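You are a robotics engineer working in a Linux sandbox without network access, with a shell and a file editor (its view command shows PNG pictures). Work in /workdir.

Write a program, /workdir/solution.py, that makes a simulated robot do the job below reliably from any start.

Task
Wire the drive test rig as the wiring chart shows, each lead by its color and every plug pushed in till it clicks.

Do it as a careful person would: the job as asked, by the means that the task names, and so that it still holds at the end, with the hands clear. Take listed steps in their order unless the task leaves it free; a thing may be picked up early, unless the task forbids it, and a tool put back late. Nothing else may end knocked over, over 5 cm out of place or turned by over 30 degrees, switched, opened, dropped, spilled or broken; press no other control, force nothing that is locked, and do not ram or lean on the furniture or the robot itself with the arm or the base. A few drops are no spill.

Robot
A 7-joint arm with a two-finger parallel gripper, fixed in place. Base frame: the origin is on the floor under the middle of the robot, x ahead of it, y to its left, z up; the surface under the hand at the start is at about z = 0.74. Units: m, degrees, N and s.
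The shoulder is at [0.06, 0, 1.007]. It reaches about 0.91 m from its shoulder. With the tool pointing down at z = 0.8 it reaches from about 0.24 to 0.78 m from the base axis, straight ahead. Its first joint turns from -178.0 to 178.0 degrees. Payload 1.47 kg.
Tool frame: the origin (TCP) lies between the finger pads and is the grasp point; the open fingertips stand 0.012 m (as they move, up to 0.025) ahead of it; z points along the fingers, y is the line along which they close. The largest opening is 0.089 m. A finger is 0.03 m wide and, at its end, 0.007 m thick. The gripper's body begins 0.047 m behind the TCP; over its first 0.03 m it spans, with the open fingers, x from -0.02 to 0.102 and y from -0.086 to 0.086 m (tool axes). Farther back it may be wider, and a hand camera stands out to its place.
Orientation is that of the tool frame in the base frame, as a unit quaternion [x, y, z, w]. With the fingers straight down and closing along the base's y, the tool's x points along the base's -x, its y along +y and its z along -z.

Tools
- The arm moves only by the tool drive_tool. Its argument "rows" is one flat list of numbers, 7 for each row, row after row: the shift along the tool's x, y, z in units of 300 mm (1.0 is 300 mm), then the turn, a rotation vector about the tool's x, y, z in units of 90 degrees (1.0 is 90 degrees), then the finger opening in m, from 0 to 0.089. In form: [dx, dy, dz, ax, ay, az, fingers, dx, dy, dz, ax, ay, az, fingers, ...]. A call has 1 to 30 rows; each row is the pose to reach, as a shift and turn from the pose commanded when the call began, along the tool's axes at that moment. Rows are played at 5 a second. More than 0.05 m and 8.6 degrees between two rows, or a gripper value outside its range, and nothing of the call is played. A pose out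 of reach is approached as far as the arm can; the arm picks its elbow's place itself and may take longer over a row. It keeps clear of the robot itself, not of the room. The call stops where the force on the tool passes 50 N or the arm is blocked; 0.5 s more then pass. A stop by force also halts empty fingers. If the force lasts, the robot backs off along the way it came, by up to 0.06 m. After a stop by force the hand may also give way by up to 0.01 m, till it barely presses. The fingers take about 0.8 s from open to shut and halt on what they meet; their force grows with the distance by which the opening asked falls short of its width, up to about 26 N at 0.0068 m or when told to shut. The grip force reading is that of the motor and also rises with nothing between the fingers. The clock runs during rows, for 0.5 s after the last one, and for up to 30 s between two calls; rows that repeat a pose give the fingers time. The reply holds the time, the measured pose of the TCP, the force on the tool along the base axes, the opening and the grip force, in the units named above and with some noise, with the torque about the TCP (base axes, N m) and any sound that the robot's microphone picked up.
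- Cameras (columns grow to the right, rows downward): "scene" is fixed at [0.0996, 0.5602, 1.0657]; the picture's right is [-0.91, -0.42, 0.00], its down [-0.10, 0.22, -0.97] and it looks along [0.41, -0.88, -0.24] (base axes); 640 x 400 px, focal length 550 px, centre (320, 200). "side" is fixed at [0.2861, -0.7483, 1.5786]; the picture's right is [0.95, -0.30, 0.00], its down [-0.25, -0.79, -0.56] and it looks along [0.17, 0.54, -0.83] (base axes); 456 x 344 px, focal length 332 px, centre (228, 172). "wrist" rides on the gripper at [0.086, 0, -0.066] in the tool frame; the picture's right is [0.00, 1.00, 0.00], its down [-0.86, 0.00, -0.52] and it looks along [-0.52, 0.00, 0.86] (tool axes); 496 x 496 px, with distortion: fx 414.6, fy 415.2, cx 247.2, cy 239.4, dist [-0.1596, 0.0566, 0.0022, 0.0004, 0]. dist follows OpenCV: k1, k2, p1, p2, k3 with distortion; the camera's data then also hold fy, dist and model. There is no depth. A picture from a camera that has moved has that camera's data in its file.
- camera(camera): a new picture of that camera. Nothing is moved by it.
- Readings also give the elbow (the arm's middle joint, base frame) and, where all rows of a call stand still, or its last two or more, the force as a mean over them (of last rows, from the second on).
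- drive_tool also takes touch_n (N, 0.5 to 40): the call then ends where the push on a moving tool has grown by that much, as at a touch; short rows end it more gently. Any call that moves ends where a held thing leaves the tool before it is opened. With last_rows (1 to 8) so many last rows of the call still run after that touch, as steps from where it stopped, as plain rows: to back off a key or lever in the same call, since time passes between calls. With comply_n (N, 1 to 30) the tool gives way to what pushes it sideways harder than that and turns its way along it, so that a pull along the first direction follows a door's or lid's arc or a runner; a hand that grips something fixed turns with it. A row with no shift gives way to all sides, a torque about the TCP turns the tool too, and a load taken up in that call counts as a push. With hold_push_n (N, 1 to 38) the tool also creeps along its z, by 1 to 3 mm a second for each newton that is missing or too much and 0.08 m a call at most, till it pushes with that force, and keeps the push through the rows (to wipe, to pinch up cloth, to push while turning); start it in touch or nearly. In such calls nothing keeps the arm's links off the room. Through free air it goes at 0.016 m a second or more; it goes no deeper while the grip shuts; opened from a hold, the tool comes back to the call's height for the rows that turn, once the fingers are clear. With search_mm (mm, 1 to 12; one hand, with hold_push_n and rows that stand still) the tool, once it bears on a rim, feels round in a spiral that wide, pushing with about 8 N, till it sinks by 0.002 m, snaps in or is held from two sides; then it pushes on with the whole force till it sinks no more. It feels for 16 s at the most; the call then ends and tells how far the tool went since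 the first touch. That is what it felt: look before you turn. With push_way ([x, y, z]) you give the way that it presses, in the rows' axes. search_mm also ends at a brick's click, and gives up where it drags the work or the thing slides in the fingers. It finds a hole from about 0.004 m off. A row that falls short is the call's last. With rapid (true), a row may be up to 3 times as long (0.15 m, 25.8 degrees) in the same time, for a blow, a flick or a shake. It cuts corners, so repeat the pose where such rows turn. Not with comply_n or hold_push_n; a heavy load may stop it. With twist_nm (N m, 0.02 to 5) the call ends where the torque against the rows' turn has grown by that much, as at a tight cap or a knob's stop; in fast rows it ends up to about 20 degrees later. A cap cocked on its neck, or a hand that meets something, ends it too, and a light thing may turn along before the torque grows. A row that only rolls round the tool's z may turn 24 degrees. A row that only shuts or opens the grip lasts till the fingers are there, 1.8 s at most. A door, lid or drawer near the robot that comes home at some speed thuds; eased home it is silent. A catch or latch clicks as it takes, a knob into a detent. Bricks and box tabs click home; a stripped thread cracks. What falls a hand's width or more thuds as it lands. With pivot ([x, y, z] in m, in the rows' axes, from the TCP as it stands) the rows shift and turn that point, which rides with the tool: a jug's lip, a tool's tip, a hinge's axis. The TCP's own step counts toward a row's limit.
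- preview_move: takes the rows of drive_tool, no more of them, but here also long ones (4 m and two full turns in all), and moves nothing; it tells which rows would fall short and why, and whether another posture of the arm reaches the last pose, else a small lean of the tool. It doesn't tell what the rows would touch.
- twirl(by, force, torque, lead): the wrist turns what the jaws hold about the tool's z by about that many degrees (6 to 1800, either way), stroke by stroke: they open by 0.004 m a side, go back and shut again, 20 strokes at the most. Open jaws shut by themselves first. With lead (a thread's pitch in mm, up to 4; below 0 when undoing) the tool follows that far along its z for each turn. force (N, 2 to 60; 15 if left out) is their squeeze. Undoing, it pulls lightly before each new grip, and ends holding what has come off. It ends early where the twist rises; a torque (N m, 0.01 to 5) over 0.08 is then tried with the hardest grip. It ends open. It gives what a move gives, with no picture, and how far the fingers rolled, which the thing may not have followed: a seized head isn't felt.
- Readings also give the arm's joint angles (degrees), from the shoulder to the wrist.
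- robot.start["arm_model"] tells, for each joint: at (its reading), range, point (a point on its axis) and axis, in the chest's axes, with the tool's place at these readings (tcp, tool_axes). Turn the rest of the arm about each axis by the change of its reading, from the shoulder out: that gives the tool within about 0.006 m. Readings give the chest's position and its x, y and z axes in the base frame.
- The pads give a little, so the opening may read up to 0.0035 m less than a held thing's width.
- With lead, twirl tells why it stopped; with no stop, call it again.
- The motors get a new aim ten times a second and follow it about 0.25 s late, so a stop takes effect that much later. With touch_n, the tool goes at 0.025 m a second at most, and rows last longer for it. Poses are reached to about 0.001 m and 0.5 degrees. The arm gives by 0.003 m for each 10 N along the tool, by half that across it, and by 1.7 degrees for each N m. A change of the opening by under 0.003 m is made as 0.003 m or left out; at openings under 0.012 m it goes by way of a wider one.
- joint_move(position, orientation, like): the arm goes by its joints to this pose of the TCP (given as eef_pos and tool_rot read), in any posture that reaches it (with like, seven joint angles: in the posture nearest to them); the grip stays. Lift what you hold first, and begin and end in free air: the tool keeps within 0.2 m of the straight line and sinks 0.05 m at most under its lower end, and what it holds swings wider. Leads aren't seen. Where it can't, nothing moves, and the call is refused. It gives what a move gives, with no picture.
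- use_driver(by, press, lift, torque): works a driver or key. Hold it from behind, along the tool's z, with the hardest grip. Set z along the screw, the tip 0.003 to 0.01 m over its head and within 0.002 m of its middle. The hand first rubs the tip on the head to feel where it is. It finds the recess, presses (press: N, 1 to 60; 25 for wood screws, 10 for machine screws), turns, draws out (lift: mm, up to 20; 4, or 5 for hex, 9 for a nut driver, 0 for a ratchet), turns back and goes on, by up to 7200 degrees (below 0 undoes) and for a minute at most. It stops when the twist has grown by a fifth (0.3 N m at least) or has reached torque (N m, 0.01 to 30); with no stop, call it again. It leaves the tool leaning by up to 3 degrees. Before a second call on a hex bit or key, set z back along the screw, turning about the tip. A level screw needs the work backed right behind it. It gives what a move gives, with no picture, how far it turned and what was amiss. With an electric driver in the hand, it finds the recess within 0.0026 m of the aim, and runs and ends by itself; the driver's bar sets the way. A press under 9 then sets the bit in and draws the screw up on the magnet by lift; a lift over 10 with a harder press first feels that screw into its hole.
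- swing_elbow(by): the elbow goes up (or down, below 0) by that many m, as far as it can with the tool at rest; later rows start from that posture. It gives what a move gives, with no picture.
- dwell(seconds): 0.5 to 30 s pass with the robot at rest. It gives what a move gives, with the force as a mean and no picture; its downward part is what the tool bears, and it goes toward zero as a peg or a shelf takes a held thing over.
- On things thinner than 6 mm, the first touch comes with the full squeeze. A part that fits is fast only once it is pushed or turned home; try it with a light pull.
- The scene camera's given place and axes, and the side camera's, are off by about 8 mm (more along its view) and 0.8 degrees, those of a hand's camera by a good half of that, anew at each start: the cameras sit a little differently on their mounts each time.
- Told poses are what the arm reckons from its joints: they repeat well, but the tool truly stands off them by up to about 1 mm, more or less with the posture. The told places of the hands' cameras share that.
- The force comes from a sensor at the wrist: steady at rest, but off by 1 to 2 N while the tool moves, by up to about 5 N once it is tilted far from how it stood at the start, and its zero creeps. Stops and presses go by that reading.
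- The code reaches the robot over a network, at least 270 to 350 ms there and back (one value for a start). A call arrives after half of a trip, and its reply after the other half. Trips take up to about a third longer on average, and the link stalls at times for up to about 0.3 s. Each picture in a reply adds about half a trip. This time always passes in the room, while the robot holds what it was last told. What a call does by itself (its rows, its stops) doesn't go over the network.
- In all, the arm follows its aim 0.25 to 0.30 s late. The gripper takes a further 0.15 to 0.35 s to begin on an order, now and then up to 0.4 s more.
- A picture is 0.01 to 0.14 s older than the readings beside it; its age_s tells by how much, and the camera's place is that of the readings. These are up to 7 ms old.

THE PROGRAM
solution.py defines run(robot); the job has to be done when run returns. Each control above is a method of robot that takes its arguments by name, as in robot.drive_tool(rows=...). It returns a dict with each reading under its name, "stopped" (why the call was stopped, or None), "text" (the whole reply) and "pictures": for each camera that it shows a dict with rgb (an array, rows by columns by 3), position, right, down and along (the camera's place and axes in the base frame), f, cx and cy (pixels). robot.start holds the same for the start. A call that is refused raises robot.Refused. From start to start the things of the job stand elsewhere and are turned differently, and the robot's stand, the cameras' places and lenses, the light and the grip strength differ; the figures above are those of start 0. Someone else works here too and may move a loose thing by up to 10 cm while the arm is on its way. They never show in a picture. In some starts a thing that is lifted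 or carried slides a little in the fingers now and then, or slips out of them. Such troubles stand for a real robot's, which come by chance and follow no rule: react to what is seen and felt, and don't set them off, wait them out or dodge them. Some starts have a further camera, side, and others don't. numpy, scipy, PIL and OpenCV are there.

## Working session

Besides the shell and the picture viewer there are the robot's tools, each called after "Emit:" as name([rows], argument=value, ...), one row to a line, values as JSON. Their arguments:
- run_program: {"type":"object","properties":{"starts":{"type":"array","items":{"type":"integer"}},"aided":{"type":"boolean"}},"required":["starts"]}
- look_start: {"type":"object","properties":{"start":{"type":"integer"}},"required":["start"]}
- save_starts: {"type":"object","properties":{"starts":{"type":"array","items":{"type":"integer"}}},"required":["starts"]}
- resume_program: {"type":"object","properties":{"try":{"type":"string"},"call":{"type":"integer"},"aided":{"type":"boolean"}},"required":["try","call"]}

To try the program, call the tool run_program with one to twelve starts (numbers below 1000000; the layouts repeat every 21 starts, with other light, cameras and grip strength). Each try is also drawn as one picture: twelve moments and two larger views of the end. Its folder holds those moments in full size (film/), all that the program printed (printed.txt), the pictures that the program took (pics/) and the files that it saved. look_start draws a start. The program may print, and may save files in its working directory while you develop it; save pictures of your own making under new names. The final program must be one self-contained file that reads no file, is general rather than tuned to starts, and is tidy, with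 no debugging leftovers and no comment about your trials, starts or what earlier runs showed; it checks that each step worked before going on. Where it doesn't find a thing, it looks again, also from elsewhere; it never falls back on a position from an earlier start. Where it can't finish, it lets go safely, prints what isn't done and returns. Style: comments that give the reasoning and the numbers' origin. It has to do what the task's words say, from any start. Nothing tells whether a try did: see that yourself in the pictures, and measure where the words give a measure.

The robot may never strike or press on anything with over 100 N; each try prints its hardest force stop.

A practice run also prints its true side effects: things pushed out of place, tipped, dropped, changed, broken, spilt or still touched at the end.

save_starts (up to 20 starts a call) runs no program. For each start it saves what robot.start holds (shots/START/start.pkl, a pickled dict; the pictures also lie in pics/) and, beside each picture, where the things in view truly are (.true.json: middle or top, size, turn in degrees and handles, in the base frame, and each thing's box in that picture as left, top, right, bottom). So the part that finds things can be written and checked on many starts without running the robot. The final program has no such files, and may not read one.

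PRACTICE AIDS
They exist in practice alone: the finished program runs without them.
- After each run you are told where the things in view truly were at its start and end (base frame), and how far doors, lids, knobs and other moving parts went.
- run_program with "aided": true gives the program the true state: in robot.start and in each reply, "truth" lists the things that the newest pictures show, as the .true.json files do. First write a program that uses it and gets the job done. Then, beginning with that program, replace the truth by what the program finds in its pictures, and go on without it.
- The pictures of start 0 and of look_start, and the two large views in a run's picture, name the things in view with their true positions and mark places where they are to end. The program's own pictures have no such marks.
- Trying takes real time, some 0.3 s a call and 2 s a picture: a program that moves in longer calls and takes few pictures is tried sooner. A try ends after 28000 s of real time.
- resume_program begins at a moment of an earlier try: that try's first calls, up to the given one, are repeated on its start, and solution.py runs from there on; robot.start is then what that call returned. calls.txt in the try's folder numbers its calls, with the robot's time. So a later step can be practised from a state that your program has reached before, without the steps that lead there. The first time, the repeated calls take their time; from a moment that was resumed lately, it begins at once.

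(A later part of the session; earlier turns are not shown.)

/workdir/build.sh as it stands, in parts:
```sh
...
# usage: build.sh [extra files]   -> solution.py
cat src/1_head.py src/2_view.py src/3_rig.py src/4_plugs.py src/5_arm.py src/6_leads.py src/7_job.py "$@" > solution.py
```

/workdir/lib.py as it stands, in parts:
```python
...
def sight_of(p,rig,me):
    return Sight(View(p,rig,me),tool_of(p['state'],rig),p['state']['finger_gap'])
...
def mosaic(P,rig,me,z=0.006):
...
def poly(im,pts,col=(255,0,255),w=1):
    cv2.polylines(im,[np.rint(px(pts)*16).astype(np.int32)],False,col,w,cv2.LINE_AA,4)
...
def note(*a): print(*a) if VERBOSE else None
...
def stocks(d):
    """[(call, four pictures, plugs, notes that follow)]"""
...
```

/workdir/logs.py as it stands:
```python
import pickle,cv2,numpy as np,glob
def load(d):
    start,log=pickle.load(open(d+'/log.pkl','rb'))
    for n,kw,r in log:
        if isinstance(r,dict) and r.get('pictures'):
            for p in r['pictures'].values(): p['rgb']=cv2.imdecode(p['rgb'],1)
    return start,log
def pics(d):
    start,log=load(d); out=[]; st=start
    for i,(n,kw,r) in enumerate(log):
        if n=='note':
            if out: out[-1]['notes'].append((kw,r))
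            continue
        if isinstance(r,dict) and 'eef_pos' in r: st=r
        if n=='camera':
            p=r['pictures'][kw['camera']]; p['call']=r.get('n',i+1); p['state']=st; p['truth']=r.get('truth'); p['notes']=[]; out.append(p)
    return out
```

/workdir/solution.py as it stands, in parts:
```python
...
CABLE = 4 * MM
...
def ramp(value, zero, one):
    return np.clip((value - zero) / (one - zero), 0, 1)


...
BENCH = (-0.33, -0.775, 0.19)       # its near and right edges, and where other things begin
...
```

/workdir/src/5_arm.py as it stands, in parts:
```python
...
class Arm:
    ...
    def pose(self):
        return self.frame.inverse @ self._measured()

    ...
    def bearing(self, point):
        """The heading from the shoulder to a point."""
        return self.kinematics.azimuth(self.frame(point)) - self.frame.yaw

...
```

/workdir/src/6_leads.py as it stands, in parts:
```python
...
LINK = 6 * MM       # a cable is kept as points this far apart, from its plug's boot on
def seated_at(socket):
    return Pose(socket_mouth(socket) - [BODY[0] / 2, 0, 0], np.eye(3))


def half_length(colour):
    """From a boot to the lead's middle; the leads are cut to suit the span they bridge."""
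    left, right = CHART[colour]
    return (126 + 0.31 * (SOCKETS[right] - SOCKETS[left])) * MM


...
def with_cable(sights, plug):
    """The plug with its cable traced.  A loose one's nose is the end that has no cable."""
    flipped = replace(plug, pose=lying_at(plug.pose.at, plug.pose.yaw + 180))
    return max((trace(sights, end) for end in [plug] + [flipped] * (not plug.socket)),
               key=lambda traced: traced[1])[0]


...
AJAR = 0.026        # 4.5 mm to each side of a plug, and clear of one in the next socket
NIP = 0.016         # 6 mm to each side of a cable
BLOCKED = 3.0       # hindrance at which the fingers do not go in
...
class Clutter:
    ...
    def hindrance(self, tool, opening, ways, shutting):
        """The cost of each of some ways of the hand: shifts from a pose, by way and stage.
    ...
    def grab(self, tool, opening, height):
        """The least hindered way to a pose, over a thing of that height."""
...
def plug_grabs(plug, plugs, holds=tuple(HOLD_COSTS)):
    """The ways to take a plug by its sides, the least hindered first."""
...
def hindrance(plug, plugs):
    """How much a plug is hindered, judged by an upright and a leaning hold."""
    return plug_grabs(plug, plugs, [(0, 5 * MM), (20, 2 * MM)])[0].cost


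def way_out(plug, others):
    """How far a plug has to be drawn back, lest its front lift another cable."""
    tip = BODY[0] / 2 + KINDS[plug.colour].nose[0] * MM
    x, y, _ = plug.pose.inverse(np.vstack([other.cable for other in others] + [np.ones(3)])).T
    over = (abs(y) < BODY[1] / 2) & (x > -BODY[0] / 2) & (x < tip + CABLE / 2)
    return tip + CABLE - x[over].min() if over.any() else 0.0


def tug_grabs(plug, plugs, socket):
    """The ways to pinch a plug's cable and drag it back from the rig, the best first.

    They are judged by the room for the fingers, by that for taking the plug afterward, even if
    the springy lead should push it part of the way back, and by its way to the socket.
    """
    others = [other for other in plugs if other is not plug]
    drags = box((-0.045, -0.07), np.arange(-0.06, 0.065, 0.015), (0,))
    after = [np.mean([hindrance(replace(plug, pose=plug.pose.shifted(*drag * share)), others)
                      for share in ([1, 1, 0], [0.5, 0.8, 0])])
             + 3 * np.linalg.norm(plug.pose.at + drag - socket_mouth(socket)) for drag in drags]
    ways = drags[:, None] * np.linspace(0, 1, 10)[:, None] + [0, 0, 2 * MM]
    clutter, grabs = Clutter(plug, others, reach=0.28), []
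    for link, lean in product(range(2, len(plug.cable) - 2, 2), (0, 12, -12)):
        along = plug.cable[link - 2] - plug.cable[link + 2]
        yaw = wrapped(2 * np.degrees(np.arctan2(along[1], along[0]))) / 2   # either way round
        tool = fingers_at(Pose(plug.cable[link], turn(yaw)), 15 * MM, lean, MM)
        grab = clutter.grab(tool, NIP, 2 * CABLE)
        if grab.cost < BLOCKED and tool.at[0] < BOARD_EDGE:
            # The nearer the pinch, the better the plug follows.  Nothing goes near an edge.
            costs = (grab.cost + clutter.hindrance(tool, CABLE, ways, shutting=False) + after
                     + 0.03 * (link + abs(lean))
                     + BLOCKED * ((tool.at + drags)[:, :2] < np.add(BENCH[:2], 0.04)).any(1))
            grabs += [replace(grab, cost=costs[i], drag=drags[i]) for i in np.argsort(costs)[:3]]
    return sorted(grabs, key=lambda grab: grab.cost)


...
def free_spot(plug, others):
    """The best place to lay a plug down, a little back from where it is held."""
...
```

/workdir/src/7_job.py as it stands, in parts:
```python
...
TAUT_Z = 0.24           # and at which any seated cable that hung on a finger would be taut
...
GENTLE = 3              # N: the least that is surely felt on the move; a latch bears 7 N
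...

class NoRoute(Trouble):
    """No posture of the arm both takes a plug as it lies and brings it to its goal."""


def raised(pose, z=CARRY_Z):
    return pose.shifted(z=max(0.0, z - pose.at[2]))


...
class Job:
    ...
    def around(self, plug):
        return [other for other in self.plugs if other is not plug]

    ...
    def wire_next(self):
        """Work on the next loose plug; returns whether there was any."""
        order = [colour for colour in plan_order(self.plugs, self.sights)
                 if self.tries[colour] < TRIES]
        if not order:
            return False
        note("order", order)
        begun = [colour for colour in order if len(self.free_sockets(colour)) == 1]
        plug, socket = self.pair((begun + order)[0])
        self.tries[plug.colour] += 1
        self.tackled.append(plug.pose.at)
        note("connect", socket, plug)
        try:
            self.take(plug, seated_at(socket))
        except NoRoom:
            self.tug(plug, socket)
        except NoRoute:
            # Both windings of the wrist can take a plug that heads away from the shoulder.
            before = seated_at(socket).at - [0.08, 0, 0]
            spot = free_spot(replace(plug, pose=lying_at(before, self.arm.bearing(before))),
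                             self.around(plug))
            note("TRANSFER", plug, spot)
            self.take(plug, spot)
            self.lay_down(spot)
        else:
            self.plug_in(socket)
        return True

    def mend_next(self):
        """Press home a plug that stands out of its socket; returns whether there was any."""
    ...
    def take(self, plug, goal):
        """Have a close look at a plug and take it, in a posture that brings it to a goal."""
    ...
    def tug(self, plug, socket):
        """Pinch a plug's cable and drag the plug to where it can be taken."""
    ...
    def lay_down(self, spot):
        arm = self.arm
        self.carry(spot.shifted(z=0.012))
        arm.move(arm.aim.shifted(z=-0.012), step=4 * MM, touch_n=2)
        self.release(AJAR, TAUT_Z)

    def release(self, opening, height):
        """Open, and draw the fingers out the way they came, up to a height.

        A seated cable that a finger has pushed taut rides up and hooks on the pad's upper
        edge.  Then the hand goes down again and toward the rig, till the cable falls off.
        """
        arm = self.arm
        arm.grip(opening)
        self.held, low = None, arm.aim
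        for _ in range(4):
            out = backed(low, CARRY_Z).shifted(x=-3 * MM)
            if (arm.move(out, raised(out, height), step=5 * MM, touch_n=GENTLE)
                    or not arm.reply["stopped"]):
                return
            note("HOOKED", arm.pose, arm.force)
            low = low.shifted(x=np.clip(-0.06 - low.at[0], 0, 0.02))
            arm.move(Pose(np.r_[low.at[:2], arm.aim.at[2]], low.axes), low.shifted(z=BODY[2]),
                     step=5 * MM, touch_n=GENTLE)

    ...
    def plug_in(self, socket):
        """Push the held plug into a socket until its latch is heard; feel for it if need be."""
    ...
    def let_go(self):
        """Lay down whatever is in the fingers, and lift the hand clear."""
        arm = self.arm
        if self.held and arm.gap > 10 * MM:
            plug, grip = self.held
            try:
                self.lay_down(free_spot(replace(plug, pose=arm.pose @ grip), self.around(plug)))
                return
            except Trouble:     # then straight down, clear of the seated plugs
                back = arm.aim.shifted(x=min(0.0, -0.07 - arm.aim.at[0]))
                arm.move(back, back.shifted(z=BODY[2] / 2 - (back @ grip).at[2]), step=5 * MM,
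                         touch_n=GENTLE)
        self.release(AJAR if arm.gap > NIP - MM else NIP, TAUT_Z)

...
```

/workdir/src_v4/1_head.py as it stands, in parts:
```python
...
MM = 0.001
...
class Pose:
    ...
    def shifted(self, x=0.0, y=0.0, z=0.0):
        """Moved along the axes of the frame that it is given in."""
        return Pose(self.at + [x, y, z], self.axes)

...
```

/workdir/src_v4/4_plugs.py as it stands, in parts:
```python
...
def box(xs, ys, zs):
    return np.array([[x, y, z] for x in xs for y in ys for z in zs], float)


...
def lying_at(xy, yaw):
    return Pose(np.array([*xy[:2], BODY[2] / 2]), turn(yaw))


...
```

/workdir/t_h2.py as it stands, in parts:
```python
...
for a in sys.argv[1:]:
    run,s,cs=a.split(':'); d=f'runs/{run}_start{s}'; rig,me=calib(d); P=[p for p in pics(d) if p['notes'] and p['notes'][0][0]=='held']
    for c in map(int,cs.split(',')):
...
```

```bash
cd /workdir && python - <<'EOF'
def sub(f,a,b,n=1):
    s=open(f).read(); assert s.count(a)==1,(f,a,s.count(a)); open(f,'w').write(s.replace(a,b))
f='src/7_job.py'
sub(f,'class NoRoute(Trouble):','class NoRoute(NoRoom):')
sub(f,'''        try:
            self.take(plug, seated_at(socket))
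        except NoRoom:
            self.tug(plug, socket)
        except NoRoute:
            # Both windings of the wrist can take a plug that heads away from the shoulder.
            before = seated_at(socket).at - [0.08, 0, 0]
            spot = free_spot(replace(plug, pose=lying_at(before, self.arm.bearing(before))),
                             self.around(plug))
            note("TRANSFER", plug, spot)
            self.take(plug, spot)
            self.lay_down(spot)
        else:
            self.plug_in(socket)
        return True
''','''        try:
            self.connect(plug, socket)
        except NoRoom:
            self.tug(plug, socket)
        return True

    def connect(self, plug, socket):
        """Plug a plug in, or else lay it down before its socket with a better heading."""
        try:
            self.take(plug, seated_at(socket))
        except NoRoute:
            # Both windings of the wrist can take a plug that heads away from the shoulder.
            before = seated_at(socket).at - [0.08, 0, 0]
            spot = free_spot(replace(plug, pose=lying_at(before, self.arm.bearing(before))),
                             self.around(plug))
            note("TRANSFER", plug, spot)
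            self.take(plug, spot)
            self.lay_down(spot)
        else:
            self.plug_in(socket)
''')
sub(f,'raised(out, height), step=5 * MM, touch_n=GENTLE)','raised(out, height), step=0.01, touch_n=GENTLE)')
sub(f,'self.release(AJAR if arm.gap > NIP - MM else NIP, TAUT_Z)','self.release(AJAR, TAUT_Z)')
EOF
cat > t_tug2.py <<'EOF'
from lib import *
import sys,time
ims=[]
for a in sys.argv[1:]:
    run,s,c=a.split(':'); d=f'runs/{run}_start{s}'
    x=min(stocks(d),key=lambda x:abs(x['call']-int(c))); rig,me=x['cal']
    S=[sight_of(p,rig,me) for p in x['pics']]
    sock,p0=[v for k,v in x['notes'] if k=='connect'][0]
    t=time.time(); plugs=[with_cable(S,p) for p in x['plugs']]; t1=time.time()-t
    fl=[(p.colour,round(p.pose.yaw),round(q.pose.yaw)) for p,q in zip(x['plugs'],plugs) if p.pose is not q.pose]
    p=min(plugs,key=lambda q:np.linalg.norm(q.pose.at-p0.pose.at))
    t=time.time(); G=tug_grabs(p,plugs,sock); g=plug_grabs(p,plugs)[0]
    print(a,fl,'take %.2f'%g.cost,g.hold,(g.slide/MM).round(),'out %.0f'%(way_out(p,[o for o in plugs if o is not p])/MM),'tug',[round(g.cost,2) for g in G[:4]],'t %.1f %.1f'%(t1,time.time()-t))
    im=mosaic(x['pics'],rig,me,0.01)
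    for q in plugs: poly(im,q.cable,(0,255,255))
    if G:
        g=G[0]
        for sh,col in ((g.slide,(0,255,0)),(0*g.slide,(255,0,255)),(g.drag,(255,255,0))):
            poly(im,g.tool.shifted(*sh)(box((-.015,.015),(-.0145,.0145),(0.025,))[[0,1,3,2,0]]),col)
    l=int(np.clip(130-p.pose.at[1]/MM-160,0,im.shape[1]-320)); im=im[20:360,l:l+320].copy()
    cv2.putText(im,a,(3,332),0,0.45,(255,255,0),1); ims.append(im)
ims+=[0*ims[0]]*(-len(ims)%6)
cv2.imwrite('v/a.png',np.vstack([np.hstack(ims[i:i+6]) for i in range(0,len(ims),6)])[...,::-1])
EOF
python t_tug2.py 017:21:180 017:21:355 017:21:407 017:21:627 017:24:142 017:25:110 017:25:446 017:29:498 017:29:552 017:29:274 017:40:268 017:40:545 017:40:722 017:27:878 017:27:803 017:33:143 017:37:283 017:24:347
```

```text
017:21:180 [] take 1.90 (20, 0.002) [0. 0. 0.] out 0 tug [np.float64(2.39), np.float64(2.39), np.float64(2.45), np.float64(2.51)] t 3.4 0.9
017:21:355 [] take 1.96 (0, 0.002) [-19. -23.   0.] out 0 tug [np.float64(1.22), np.float64(1.23), np.float64(1.24), np.float64(1.25)] t 3.3 0.9
017:21:407 [] take 9.00 (0, 0.002) [0. 0. 0.] out 0 tug [np.float64(5.97), np.float64(6.47), np.float64(6.49), np.float64(6.51)] t 2.3 0.7
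017:21:627 [] take 1.46 (0, 0.002) [-28. -10.   0.] out 0 tug [np.float64(1.15), np.float64(1.18), np.float64(1.21), np.float64(1.22)] t 1.5 0.3
017:24:142 [('blue', 160, -20)] take 0.30 (20, 0.002) [0. 0. 0.] out 0 tug [np.float64(1.0), np.float64(1.0), np.float64(1.06), np.float64(1.06)] t 2.7 0.7
017:25:110 [('orange', -170, 10)] take 0.00 (0, 0.002) [0. 0. 0.] out 0 tug [np.float64(0.8), np.float64(0.8), np.float64(0.83), np.float64(0.86)] t 2.7 0.5
017:25:446 [] take 6.76 (30, 0.002) [0. 0. 0.] out 43 tug [np.float64(1.48), np.float64(1.54), np.float64(1.6), np.float64(1.66)] t 1.8 1.0
017:29:498 [] take 12.65 (30, 0.002) [0. 0. 0.] out 0 tug [np.float64(1.31), np.float64(1.38), np.float64(1.61), np.float64(1.66)] t 2.7 1.0
017:29:552 [] take 5.51 (20, 0.002) [0. 0. 0.] out 33 tug [np.float64(1.4), np.float64(1.44), np.float64(1.59), np.float64(1.74)] t 2.7 1.0
017:29:274 [] take 4.95 (30, 0.002) [-23. -19.   0.] out 33 tug [np.float64(0.85), np.float64(0.9), np.float64(0.91), np.float64(0.91)] t 2.2 0.6
017:40:268 [] take 3.58 (30, 0.002) [-15. -26.   0.] out 0 tug [np.float64(1.46), np.float64(1.49), np.float64(1.52), np.float64(1.55)] t 4.3 0.9
017:40:545 [] take 6.06 (30, 0.002) [0. 0. 0.] out 21 tug [np.float64(1.69), np.float64(1.75), np.float64(1.79), np.float64(1.81)] t 3.4 1.1
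017:40:722 [] take 0.62 (0, 0.002) [ -8. -13.   0.] out 28 tug [np.float64(0.95), np.float64(1.0), np.float64(1.01), np.float64(1.06)] t 2.6 0.6
017:27:878 [] take 9.45 (20, 0.002) [0. 0. 0.] out 42 tug [np.float64(1.36), np.float64(1.41), np.float64(1.42), np.float64(1.47)] t 2.9 1.3
017:27:803 [] take 1.62 (10, 0.002) [-23. -19.   0.] out 19 tug [np.float64(1.18), np.float64(1.24), np.float64(1.26), np.float64(1.27)] t 2.3 0.7
017:33:143 [] take 2.07 (30, 0.002) [0. 0. 0.] out 0 tug [np.float64(1.09), np.float64(1.14), np.float64(1.2), np.float64(1.29)] t 2.6 1.1
017:37:283 [] take 12.09 (20, 0.002) [0. 0. 0.] out 36 tug [np.float64(0.97), np.float64(1.03), np.float64(1.09), np.float64(1.15)] t 3.6 1.0
017:24:347 [] take 2.67 (20, 0.002) [0. 0. 0.] out 0 tug [np.float64(1.04), np.float64(1.1), np.float64(1.15), np.float64(1.16)] t 2.8 0.6
```

View /workdir/v/a.png

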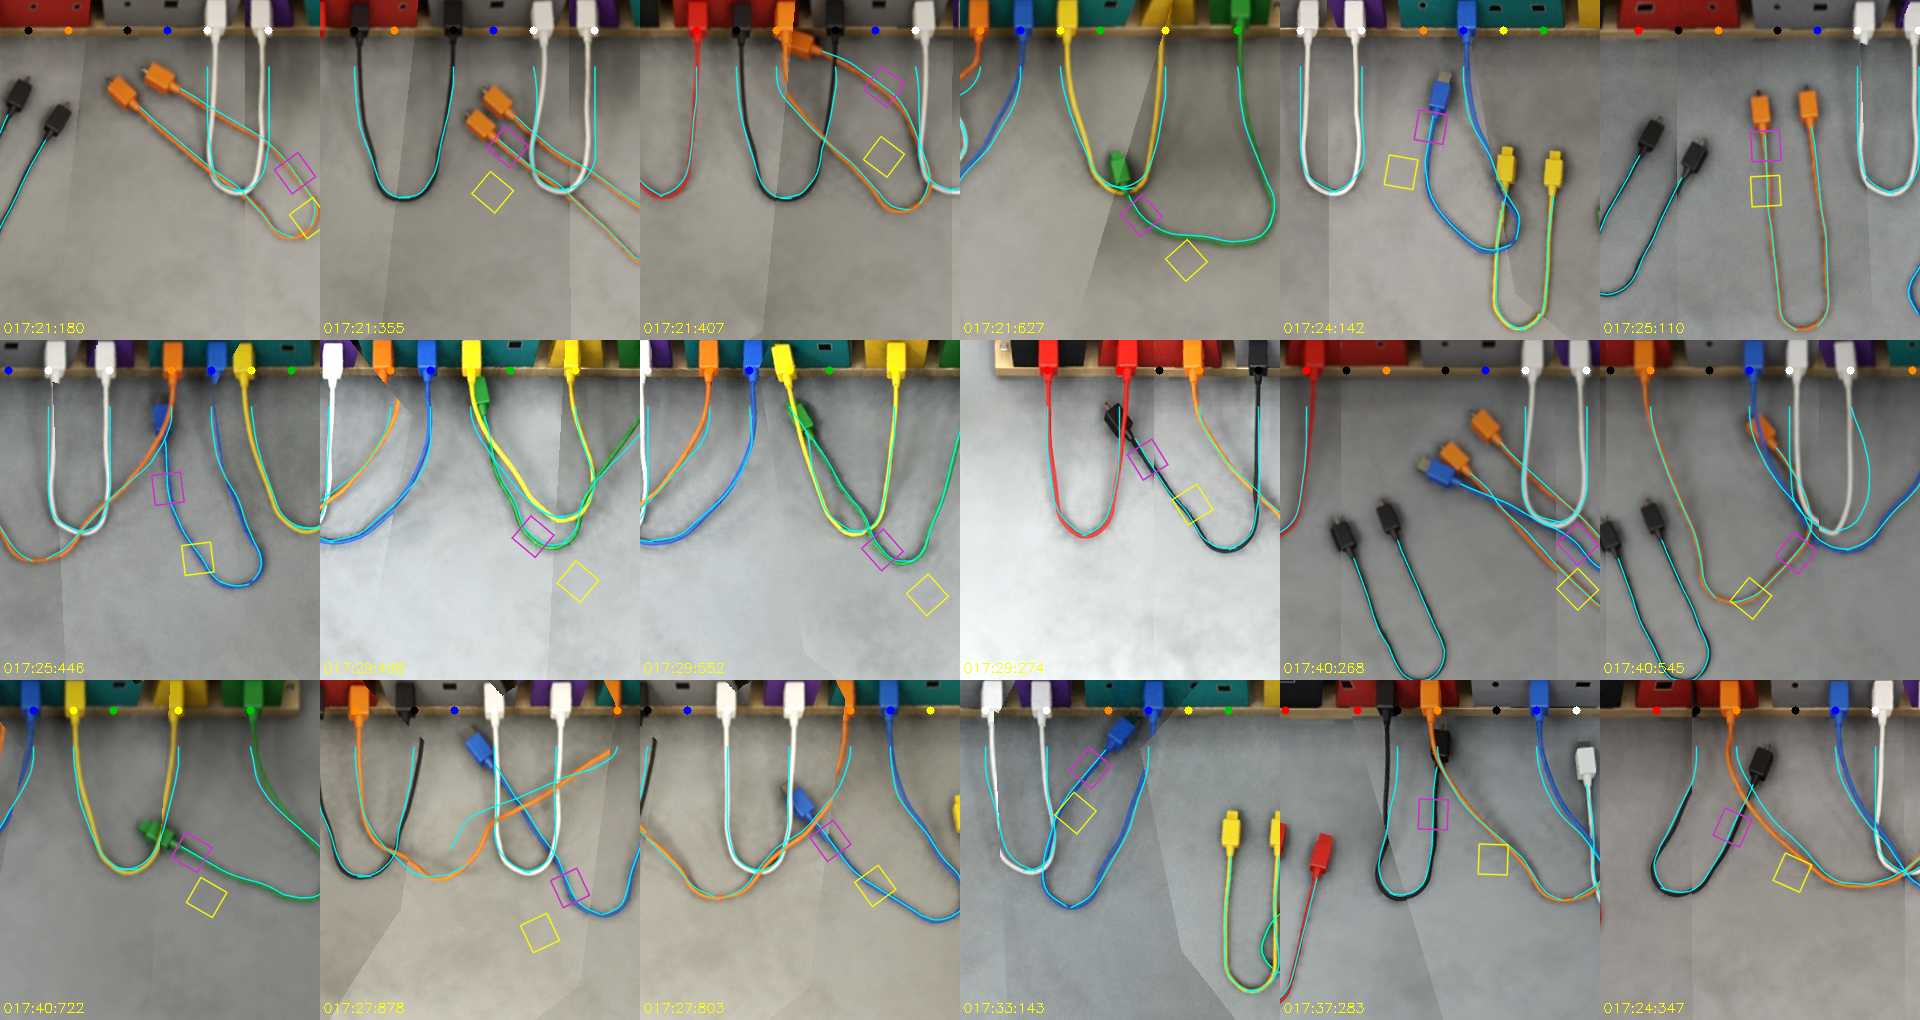

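```bash
cd /workdir && python - <<'EOF'
def sub(f,a,b,n=1):
    s=open(f).read(); assert s.count(a)==1,(f,a,s.count(a)); open(f,'w').write(s.replace(a,b))
f='src/6_leads.py'
sub(f,'''    drags = box((-0.045, -0.07), np.arange(-0.06, 0.065, 0.015), (0,))
''','''    anchors = [end.cable[0] for end in others if end.colour == plug.colour and end.socket]
    drags = box((-0.02, -0.045, -0.07), np.arange(-0.06, 0.065, 0.015), (0,))
    drags = drags[np.linalg.norm(drags, axis=1) > 0.04]     # less would just spring back
''')
sub(f,'''            # The nearer the pinch, the better the plug follows.  Nothing goes near an edge.
            costs = (grab.cost + clutter.hindrance(tool, CABLE, ways, shutting=False) + after
                     + 0.03 * (link + abs(lean))
                     + BLOCKED * ((tool.at + drags)[:, :2] < np.add(BENCH[:2], 0.04)).any(1))
''','''            # The nearer the pinch, the better the plug follows.  It keeps off the bench's edges
            # and leaves slack in the cable to a seated mate.
            ends, rest = plug.cable[link] + drags, 2 * half_length(plug.colour) - link * LINK
            strain = sum(ramp(rest - np.linalg.norm(ends - at, axis=1), 0.035, 0.015)
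                         for at in anchors) + (ends[:, :2] < np.add(BENCH[:2], 0.04)).any(1)
            costs = (grab.cost + clutter.hindrance(tool, CABLE, ways, shutting=False) + after
                     + 0.03 * (link + abs(lean)) + BLOCKED * strain)
''')
EOF
sed -i "s/\[round(g.cost,2) for g in G\[:4\]\]/[(round(float(g.cost),2),(g.drag[:2]\/MM).round().tolist()) for g in G[:2]]/" t_tug2.py
python t_tug2.py 017:21:180 017:21:407 017:25:446 017:29:498 017:29:552 017:40:268 017:40:545 017:27:878 017:33:143 017:37:283 017:24:347 017:21:627 | cut -c1-150; ./build.sh src/dev_tail.py; python -c "import solution"; python -m pyflakes solution.py 2>&1 | head
```

```text
017:21:180 [] take 1.90 (20, 0.002) [0. 0. 0.] out 0 tug [(2.39, [-45.0, -15.0]), (2.39, [-45.0, -15.0])] t 3.9 1.3
017:21:407 [] take 9.00 (0, 0.002) [0. 0. 0.] out 0 tug [(5.97, [-70.0, 0.0]), (6.47, [-70.0, -30.0])] t 3.9 1.2
017:25:446 [] take 6.76 (30, 0.002) [0. 0. 0.] out 43 tug [(1.48, [-70.0, -30.0]), (1.54, [-70.0, -30.0])] t 2.7 1.3
017:29:498 [] take 12.65 (30, 0.002) [0. 0. 0.] out 0 tug [(1.48, [-20.0, -45.0]), (1.6, [-20.0, -45.0])] t 2.7 1.0
017:29:552 [] take 5.51 (20, 0.002) [0. 0. 0.] out 33 tug [(1.28, [-20.0, -45.0]), (1.44, [-45.0, -45.0])] t 2.5 1.1
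017:40:268 [] take 3.58 (30, 0.002) [-15. -26.   0.] out 0 tug [(1.76, [-45.0, -15.0]), (2.12, [-45.0, -15.0])] t 4.3 1.1
017:40:545 [] take 6.06 (30, 0.002) [0. 0. 0.] out 21 tug [(1.69, [-45.0, 45.0]), (1.7, [-20.0, 60.0])] t 3.0 1.2
017:27:878 [] take 9.45 (20, 0.002) [0. 0. 0.] out 42 tug [(1.7, [-20.0, 45.0]), (1.78, [-20.0, 45.0])] t 3.3 1.4
017:33:143 [] take 2.07 (30, 0.002) [0. 0. 0.] out 0 tug [(1.09, [-45.0, 15.0]), (1.14, [-70.0, 15.0])] t 4.3 1.3
017:37:283 [] take 12.09 (20, 0.002) [0. 0. 0.] out 36 tug [(0.84, [-20.0, -45.0]), (0.9, [-20.0, -45.0])] t 3.7 1.2
017:24:347 [] take 2.67 (20, 0.002) [0. 0. 0.] out 0 tug [(0.83, [-20.0, -45.0]), (0.89, [-20.0, -45.0])] t 3.6 1.0
017:21:627 [] take 1.46 (0, 0.002) [-28. -10.   0.] out 0 tug [(1.07, [-20.0, 45.0]), (1.09, [-20.0, -60.0])] t 2.5 0.6
python3.13: No module named pyflakes
```

View /workdir/v/a.png

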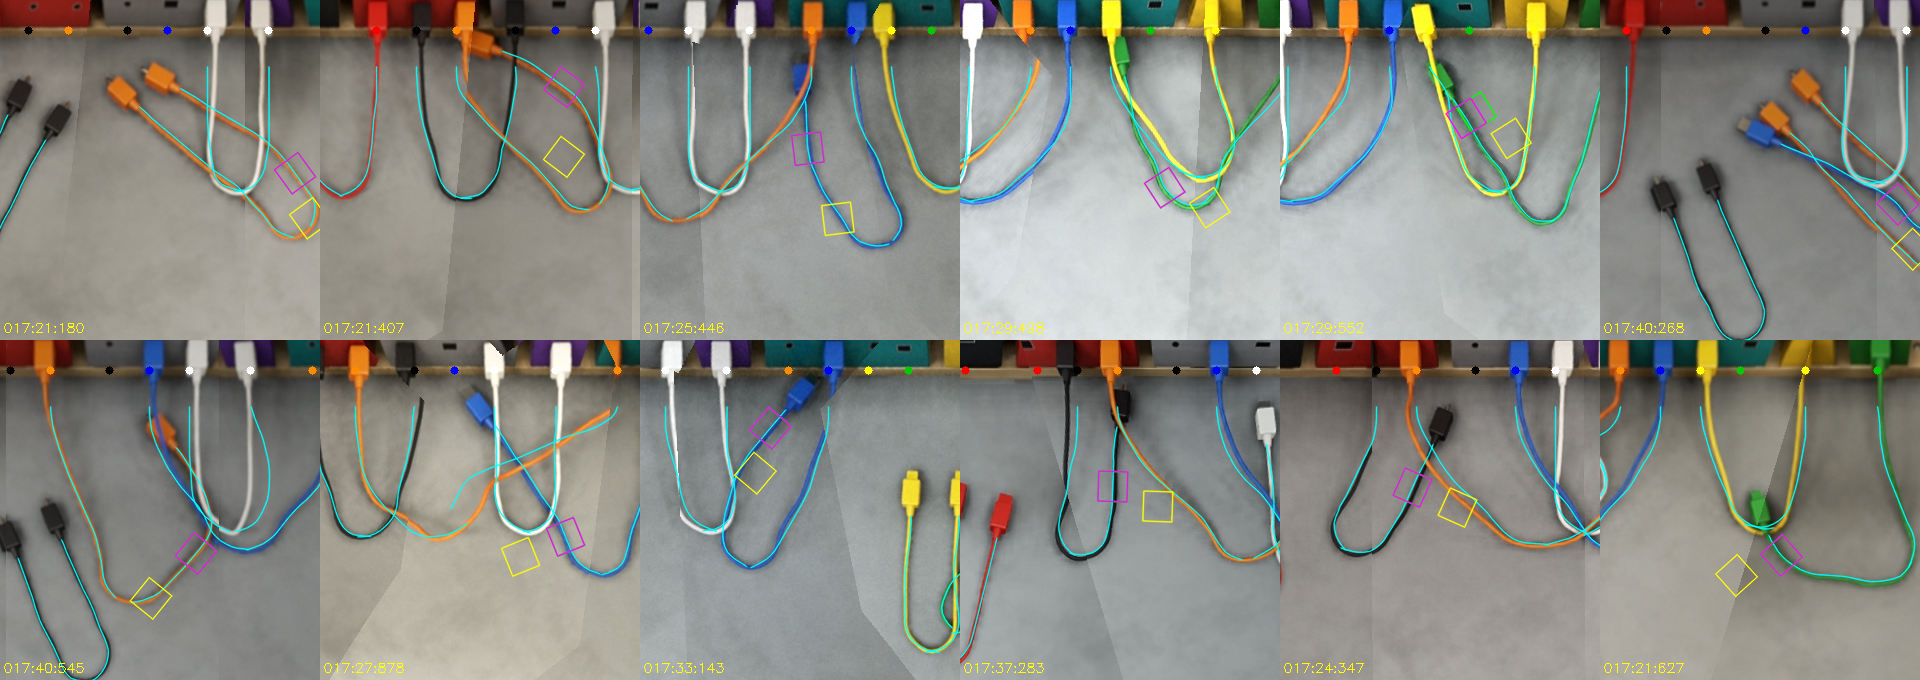

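```bash
cd /workdir && ls && wc -l src/* && cat build.sh && cat src/1_head.py src/2_view.py
```

```text
all21.pkl
base.py
base2.py
build.sh
cal0.pkl
cal1.py
cal2.py
cal3.py
cal4.py
cam.py
film.py
kin.py
lib.py
logs.py
main.py
mont.py
pics
runs
shots
solution.py
src
src_v1
src_v2
src_v3
src_v4
st.py
start0
t1.py
t_all.py
t_cal.py
t_cal9.py
t_col.py
t_cov.py
t_det.py
t_end.py
t_grab.py
t_h2.py
t_hand.py
t_held.py
t_held2.py
t_jam.py
t_jam2.py
t_jam3.py
t_loc.py
t_mate.py
t_mos.py
t_plan.py
t_plan2.py
t_plug.py
t_push.py
t_rig.py
t_seat.py
t_seq.py
t_stat.py
t_trace.py
t_tug.py
t_tug2.py
v
  136 src/1_head.py
   59 src/2_view.py
  129 src/3_rig.py
  239 src/4_plugs.py
  206 src/5_arm.py
  356 src/6_leads.py
  558 src/7_job.py
   55 src/dev_tail.py
   21 src/exp.py
 1759 total
#!/bin/bash
# usage: build.sh [extra files]   -> solution.py
cat src/1_head.py src/2_view.py src/3_rig.py src/4_plugs.py src/5_arm.py src/6_leads.py src/7_job.py "$@" > solution.py
"""Wire the drive test rig as its wiring chart shows.

The hand camera finds the rig, is calibrated on the sockets, and then finds each plug by its
colour and shape.  A plug is taken from above by its sides, with the camera over its cable,
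carried to its socket and pushed in until the latch is heard.  Each step is checked by picture,
opening, force or sound, and a step that failed is tried again from a fresh look.

Lengths are in m and angles in degrees.  The rig frame has its origin on the bench, under the
mouth of the battery's socket; x points into the sockets, y to the left and z up.
"""
from contextlib import suppress
from dataclasses import dataclass, replace
from itertools import combinations, permutations, product

import cv2
import numpy as np
from numpy.lib.stride_tricks import sliding_window_view
from scipy.optimize import least_squares
from scipy.spatial.transform import Rotation

MM = 0.001

# ---------------------------------------------------------------------------------------------
# The rig and its leads.  Sizes were measured in calibrated pictures of the hand camera.
# ---------------------------------------------------------------------------------------------

BENCH_Z = 0.74          # given with the task; the calibration refines it
SOCKET_Z = 42.5 * MM    # all sockets lie in one row on the modules' common front
MODULE_TOP = 78 * MM

# Modules: hue (None where black or grey), then from, to and depth in mm along the row.
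MODULES = [(None, -34, 35, 100), (0, 50, 174, 70), (None, 189, 313, 80), (272, 328, 377, 50),
           (178, 392, 556, 80), (46, 571, 627, 60), (120, 643, 699, 60)]

# Sockets: mm to the right of the battery's.
SOCKETS = {"BATTERY OUT": 0, "POWER HUB IN": 72, "POWER HUB 1": 112, "POWER HUB 2": 152,
           "CONTROLLER PWR": 211, "CONTROLLER DATA": 251, "CONTROLLER SENS": 291,
           "GYRO OUT": 352.5, "MOTOR DRIVER PWR": 414, "MOTOR DRIVER DATA": 454,
           "MOTOR DRIVER A": 494, "MOTOR DRIVER B": 534, "MOTOR A IN": 599, "MOTOR B IN": 671}

# The wiring chart, row by row.
CHART = {"red": ("BATTERY OUT", "POWER HUB IN"),
         "black": ("POWER HUB 1", "CONTROLLER PWR"),
         "orange": ("POWER HUB 2", "MOTOR DRIVER PWR"),
         "white": ("CONTROLLER SENS", "GYRO OUT"),
         "blue": ("CONTROLLER DATA", "MOTOR DRIVER DATA"),
         "yellow": ("MOTOR DRIVER A", "MOTOR A IN"),
         "green": ("MOTOR DRIVER B", "MOTOR B IN")}
COLOUR_OF = {socket: colour for colour, ends in CHART.items() for socket in ends}


@dataclass(frozen=True)
class Kind:
    """A kind of connector, in mm: the plug's nose and the bright rim round its socket."""
    nose: tuple             # length, width, height
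    rim: tuple              # width, height
    round: bool = False
    metal: bool = True      # else the nose has the lead's colour


BARREL = Kind((10, 5.5, 5.5), (7.15, 7.15), round=True)
MOTOR = Kind((9, 10.7, 6.7), (12.3, 8.3), metal=False)
KINDS = {"red": Kind((9, 14, 8.3), (15.5, 9.9), metal=False), "black": BARREL, "orange": BARREL,
         "white": Kind((9, 12, 4.5), (13.7, 6.2)), "blue": Kind((13, 12, 8), (13.55, 9.7)),
         "yellow": MOTOR, "green": MOTOR}

# Every plug has the same body, with a conical cable boot behind it.
BODY = np.array([26, 17, 13]) * MM
BOOT = 10 * MM
CABLE = 4 * MM


class Trouble(Exception):
    """A step did not work; the message says which."""


def socket_mouth(name):
    return np.array([0, -SOCKETS[name] * MM, SOCKET_Z])


def turn(yaw=0.0, pitch=0.0, roll=0.0):
    """Rotation matrix of a thing whose x heads along yaw and is raised by pitch."""
    return Rotation.from_euler("ZYX", [yaw, -pitch, roll], degrees=True).as_matrix()


def hand_axes(yaw=0.0, pitch=0.0):
    """The tool's axes: fingers down and leaning forward by pitch, the camera behind them."""
    return turn(yaw, pitch) @ np.diag([-1.0, 1.0, -1.0])


def wrapped(angle):
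    return (angle + 180) % 360 - 180


def ramp(value, zero, one):
    return np.clip((value - zero) / (one - zero), 0, 1)


@dataclass(frozen=True)
class Pose:
    """A place and its axes (the columns of a matrix)."""
    at: np.ndarray
    axes: np.ndarray

    def __call__(self, points):
        return np.asarray(points) @ self.axes.T + self.at

    def __matmul__(self, other):
        return Pose(self(other.at), self.axes @ other.axes)

    @property
    def inverse(self):
        return Pose(-self.at @ self.axes, self.axes.T)

    @property
    def yaw(self):
        """Heading, taken from the level y axis, which tool and plug have alike."""
        return np.degrees(np.arctan2(-self.axes[0, 1], self.axes[1, 1]))

    def shifted(self, x=0.0, y=0.0, z=0.0):
        """Moved along the axes of the frame that it is given in."""
        return Pose(self.at + [x, y, z], self.axes)

    def step_to(self, other):
        """Shift and rotation vector, in this pose's own axes, that lead to the other."""
        step = self.inverse @ other
        return np.r_[step.at, Rotation.from_matrix(step.axes).as_rotvec(degrees=True)]

    def stepped(self, step):
        return self @ Pose(np.asarray(step[:3]),
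                           Rotation.from_rotvec(step[3:], degrees=True).as_matrix())


IDENTITY = Pose(np.zeros(3), np.eye(3))


# ---------------------------------------------------------------------------------------------
# Pictures
# ---------------------------------------------------------------------------------------------

class View:
    """A picture with its camera, placed in a frame of choice."""

    def __init__(self, picture, frame=IDENTITY, mount_error=np.zeros(6)):
        self.picture = picture
        self.rgb = np.ascontiguousarray(picture["rgb"][..., :3], np.uint8)
        axes = np.array([picture[key] for key in ("right", "down", "along")], float).T
        told = Pose(np.array(picture["position"], float), Rotation.from_matrix(axes).as_matrix())
        self.pose = frame.inverse @ told.stepped(mount_error)
        self.focal = np.array([picture["f"], picture.get("fy", picture["f"])], float)
        self.centre = np.array([picture["cx"], picture["cy"]], float)
        self.dist = np.array(picture.get("dist", np.zeros(5)), float)

    def project(self, points):
        """Pixels of points; those behind or far beside the camera land outside the picture."""
        local = self.pose.inverse(points)
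        depth = np.maximum(local[..., 2], 1e-4)
        x, y = (np.clip(local[..., i] / depth, -1.5, 1.5) for i in (0, 1))
        k1, k2, p1, p2, k3 = self.dist
        r2 = x * x + y * y
        gain = 1 + r2 * (k1 + r2 * (k2 + r2 * k3))
        bent = np.stack([x * gain + 2 * p1 * x * y + p2 * (r2 + 2 * x * x),
                         y * gain + p1 * (r2 + 2 * y * y) + 2 * p2 * x * y], -1)
        return bent * self.focal + self.centre

    def rays(self):
        """Each pixel's line of sight."""
        rows, columns = self.rgb.shape[:2]
        bent = (np.dstack(np.meshgrid(np.arange(columns), np.arange(rows))) - self.centre) / self.focal
        straight = bent
        for _ in range(4):
            r2 = (straight ** 2).sum(-1, keepdims=True)
            straight = bent / (1 + r2 * (self.dist[0] + r2 * self.dist[1]))
        return np.dstack([straight, np.ones((rows, columns))]) @ self.pose.axes.T

    def shows(self, points, margin=0):
        pixels = self.project(points)
        size = np.array(self.rgb.shape[1::-1])
        return ((pixels >= margin) & (pixels <= size - 1 - margin)).all(-1)

    def sample(self, image, points):
        """The image's values at a 2-D array of points, zero outside of it."""
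        return sample(image, self.project(points))


def sample(image, pixels):
    pixels = pixels.astype(np.float32)
    return cv2.remap(image, pixels[..., 0], pixels[..., 1], cv2.INTER_LINEAR)


def grid(xs, ys, z):
    """Points of a level plane, x along the rows' index and y along the columns'."""
    return np.stack(np.broadcast_arrays(xs[:, None], ys[None, :], z), -1)
```

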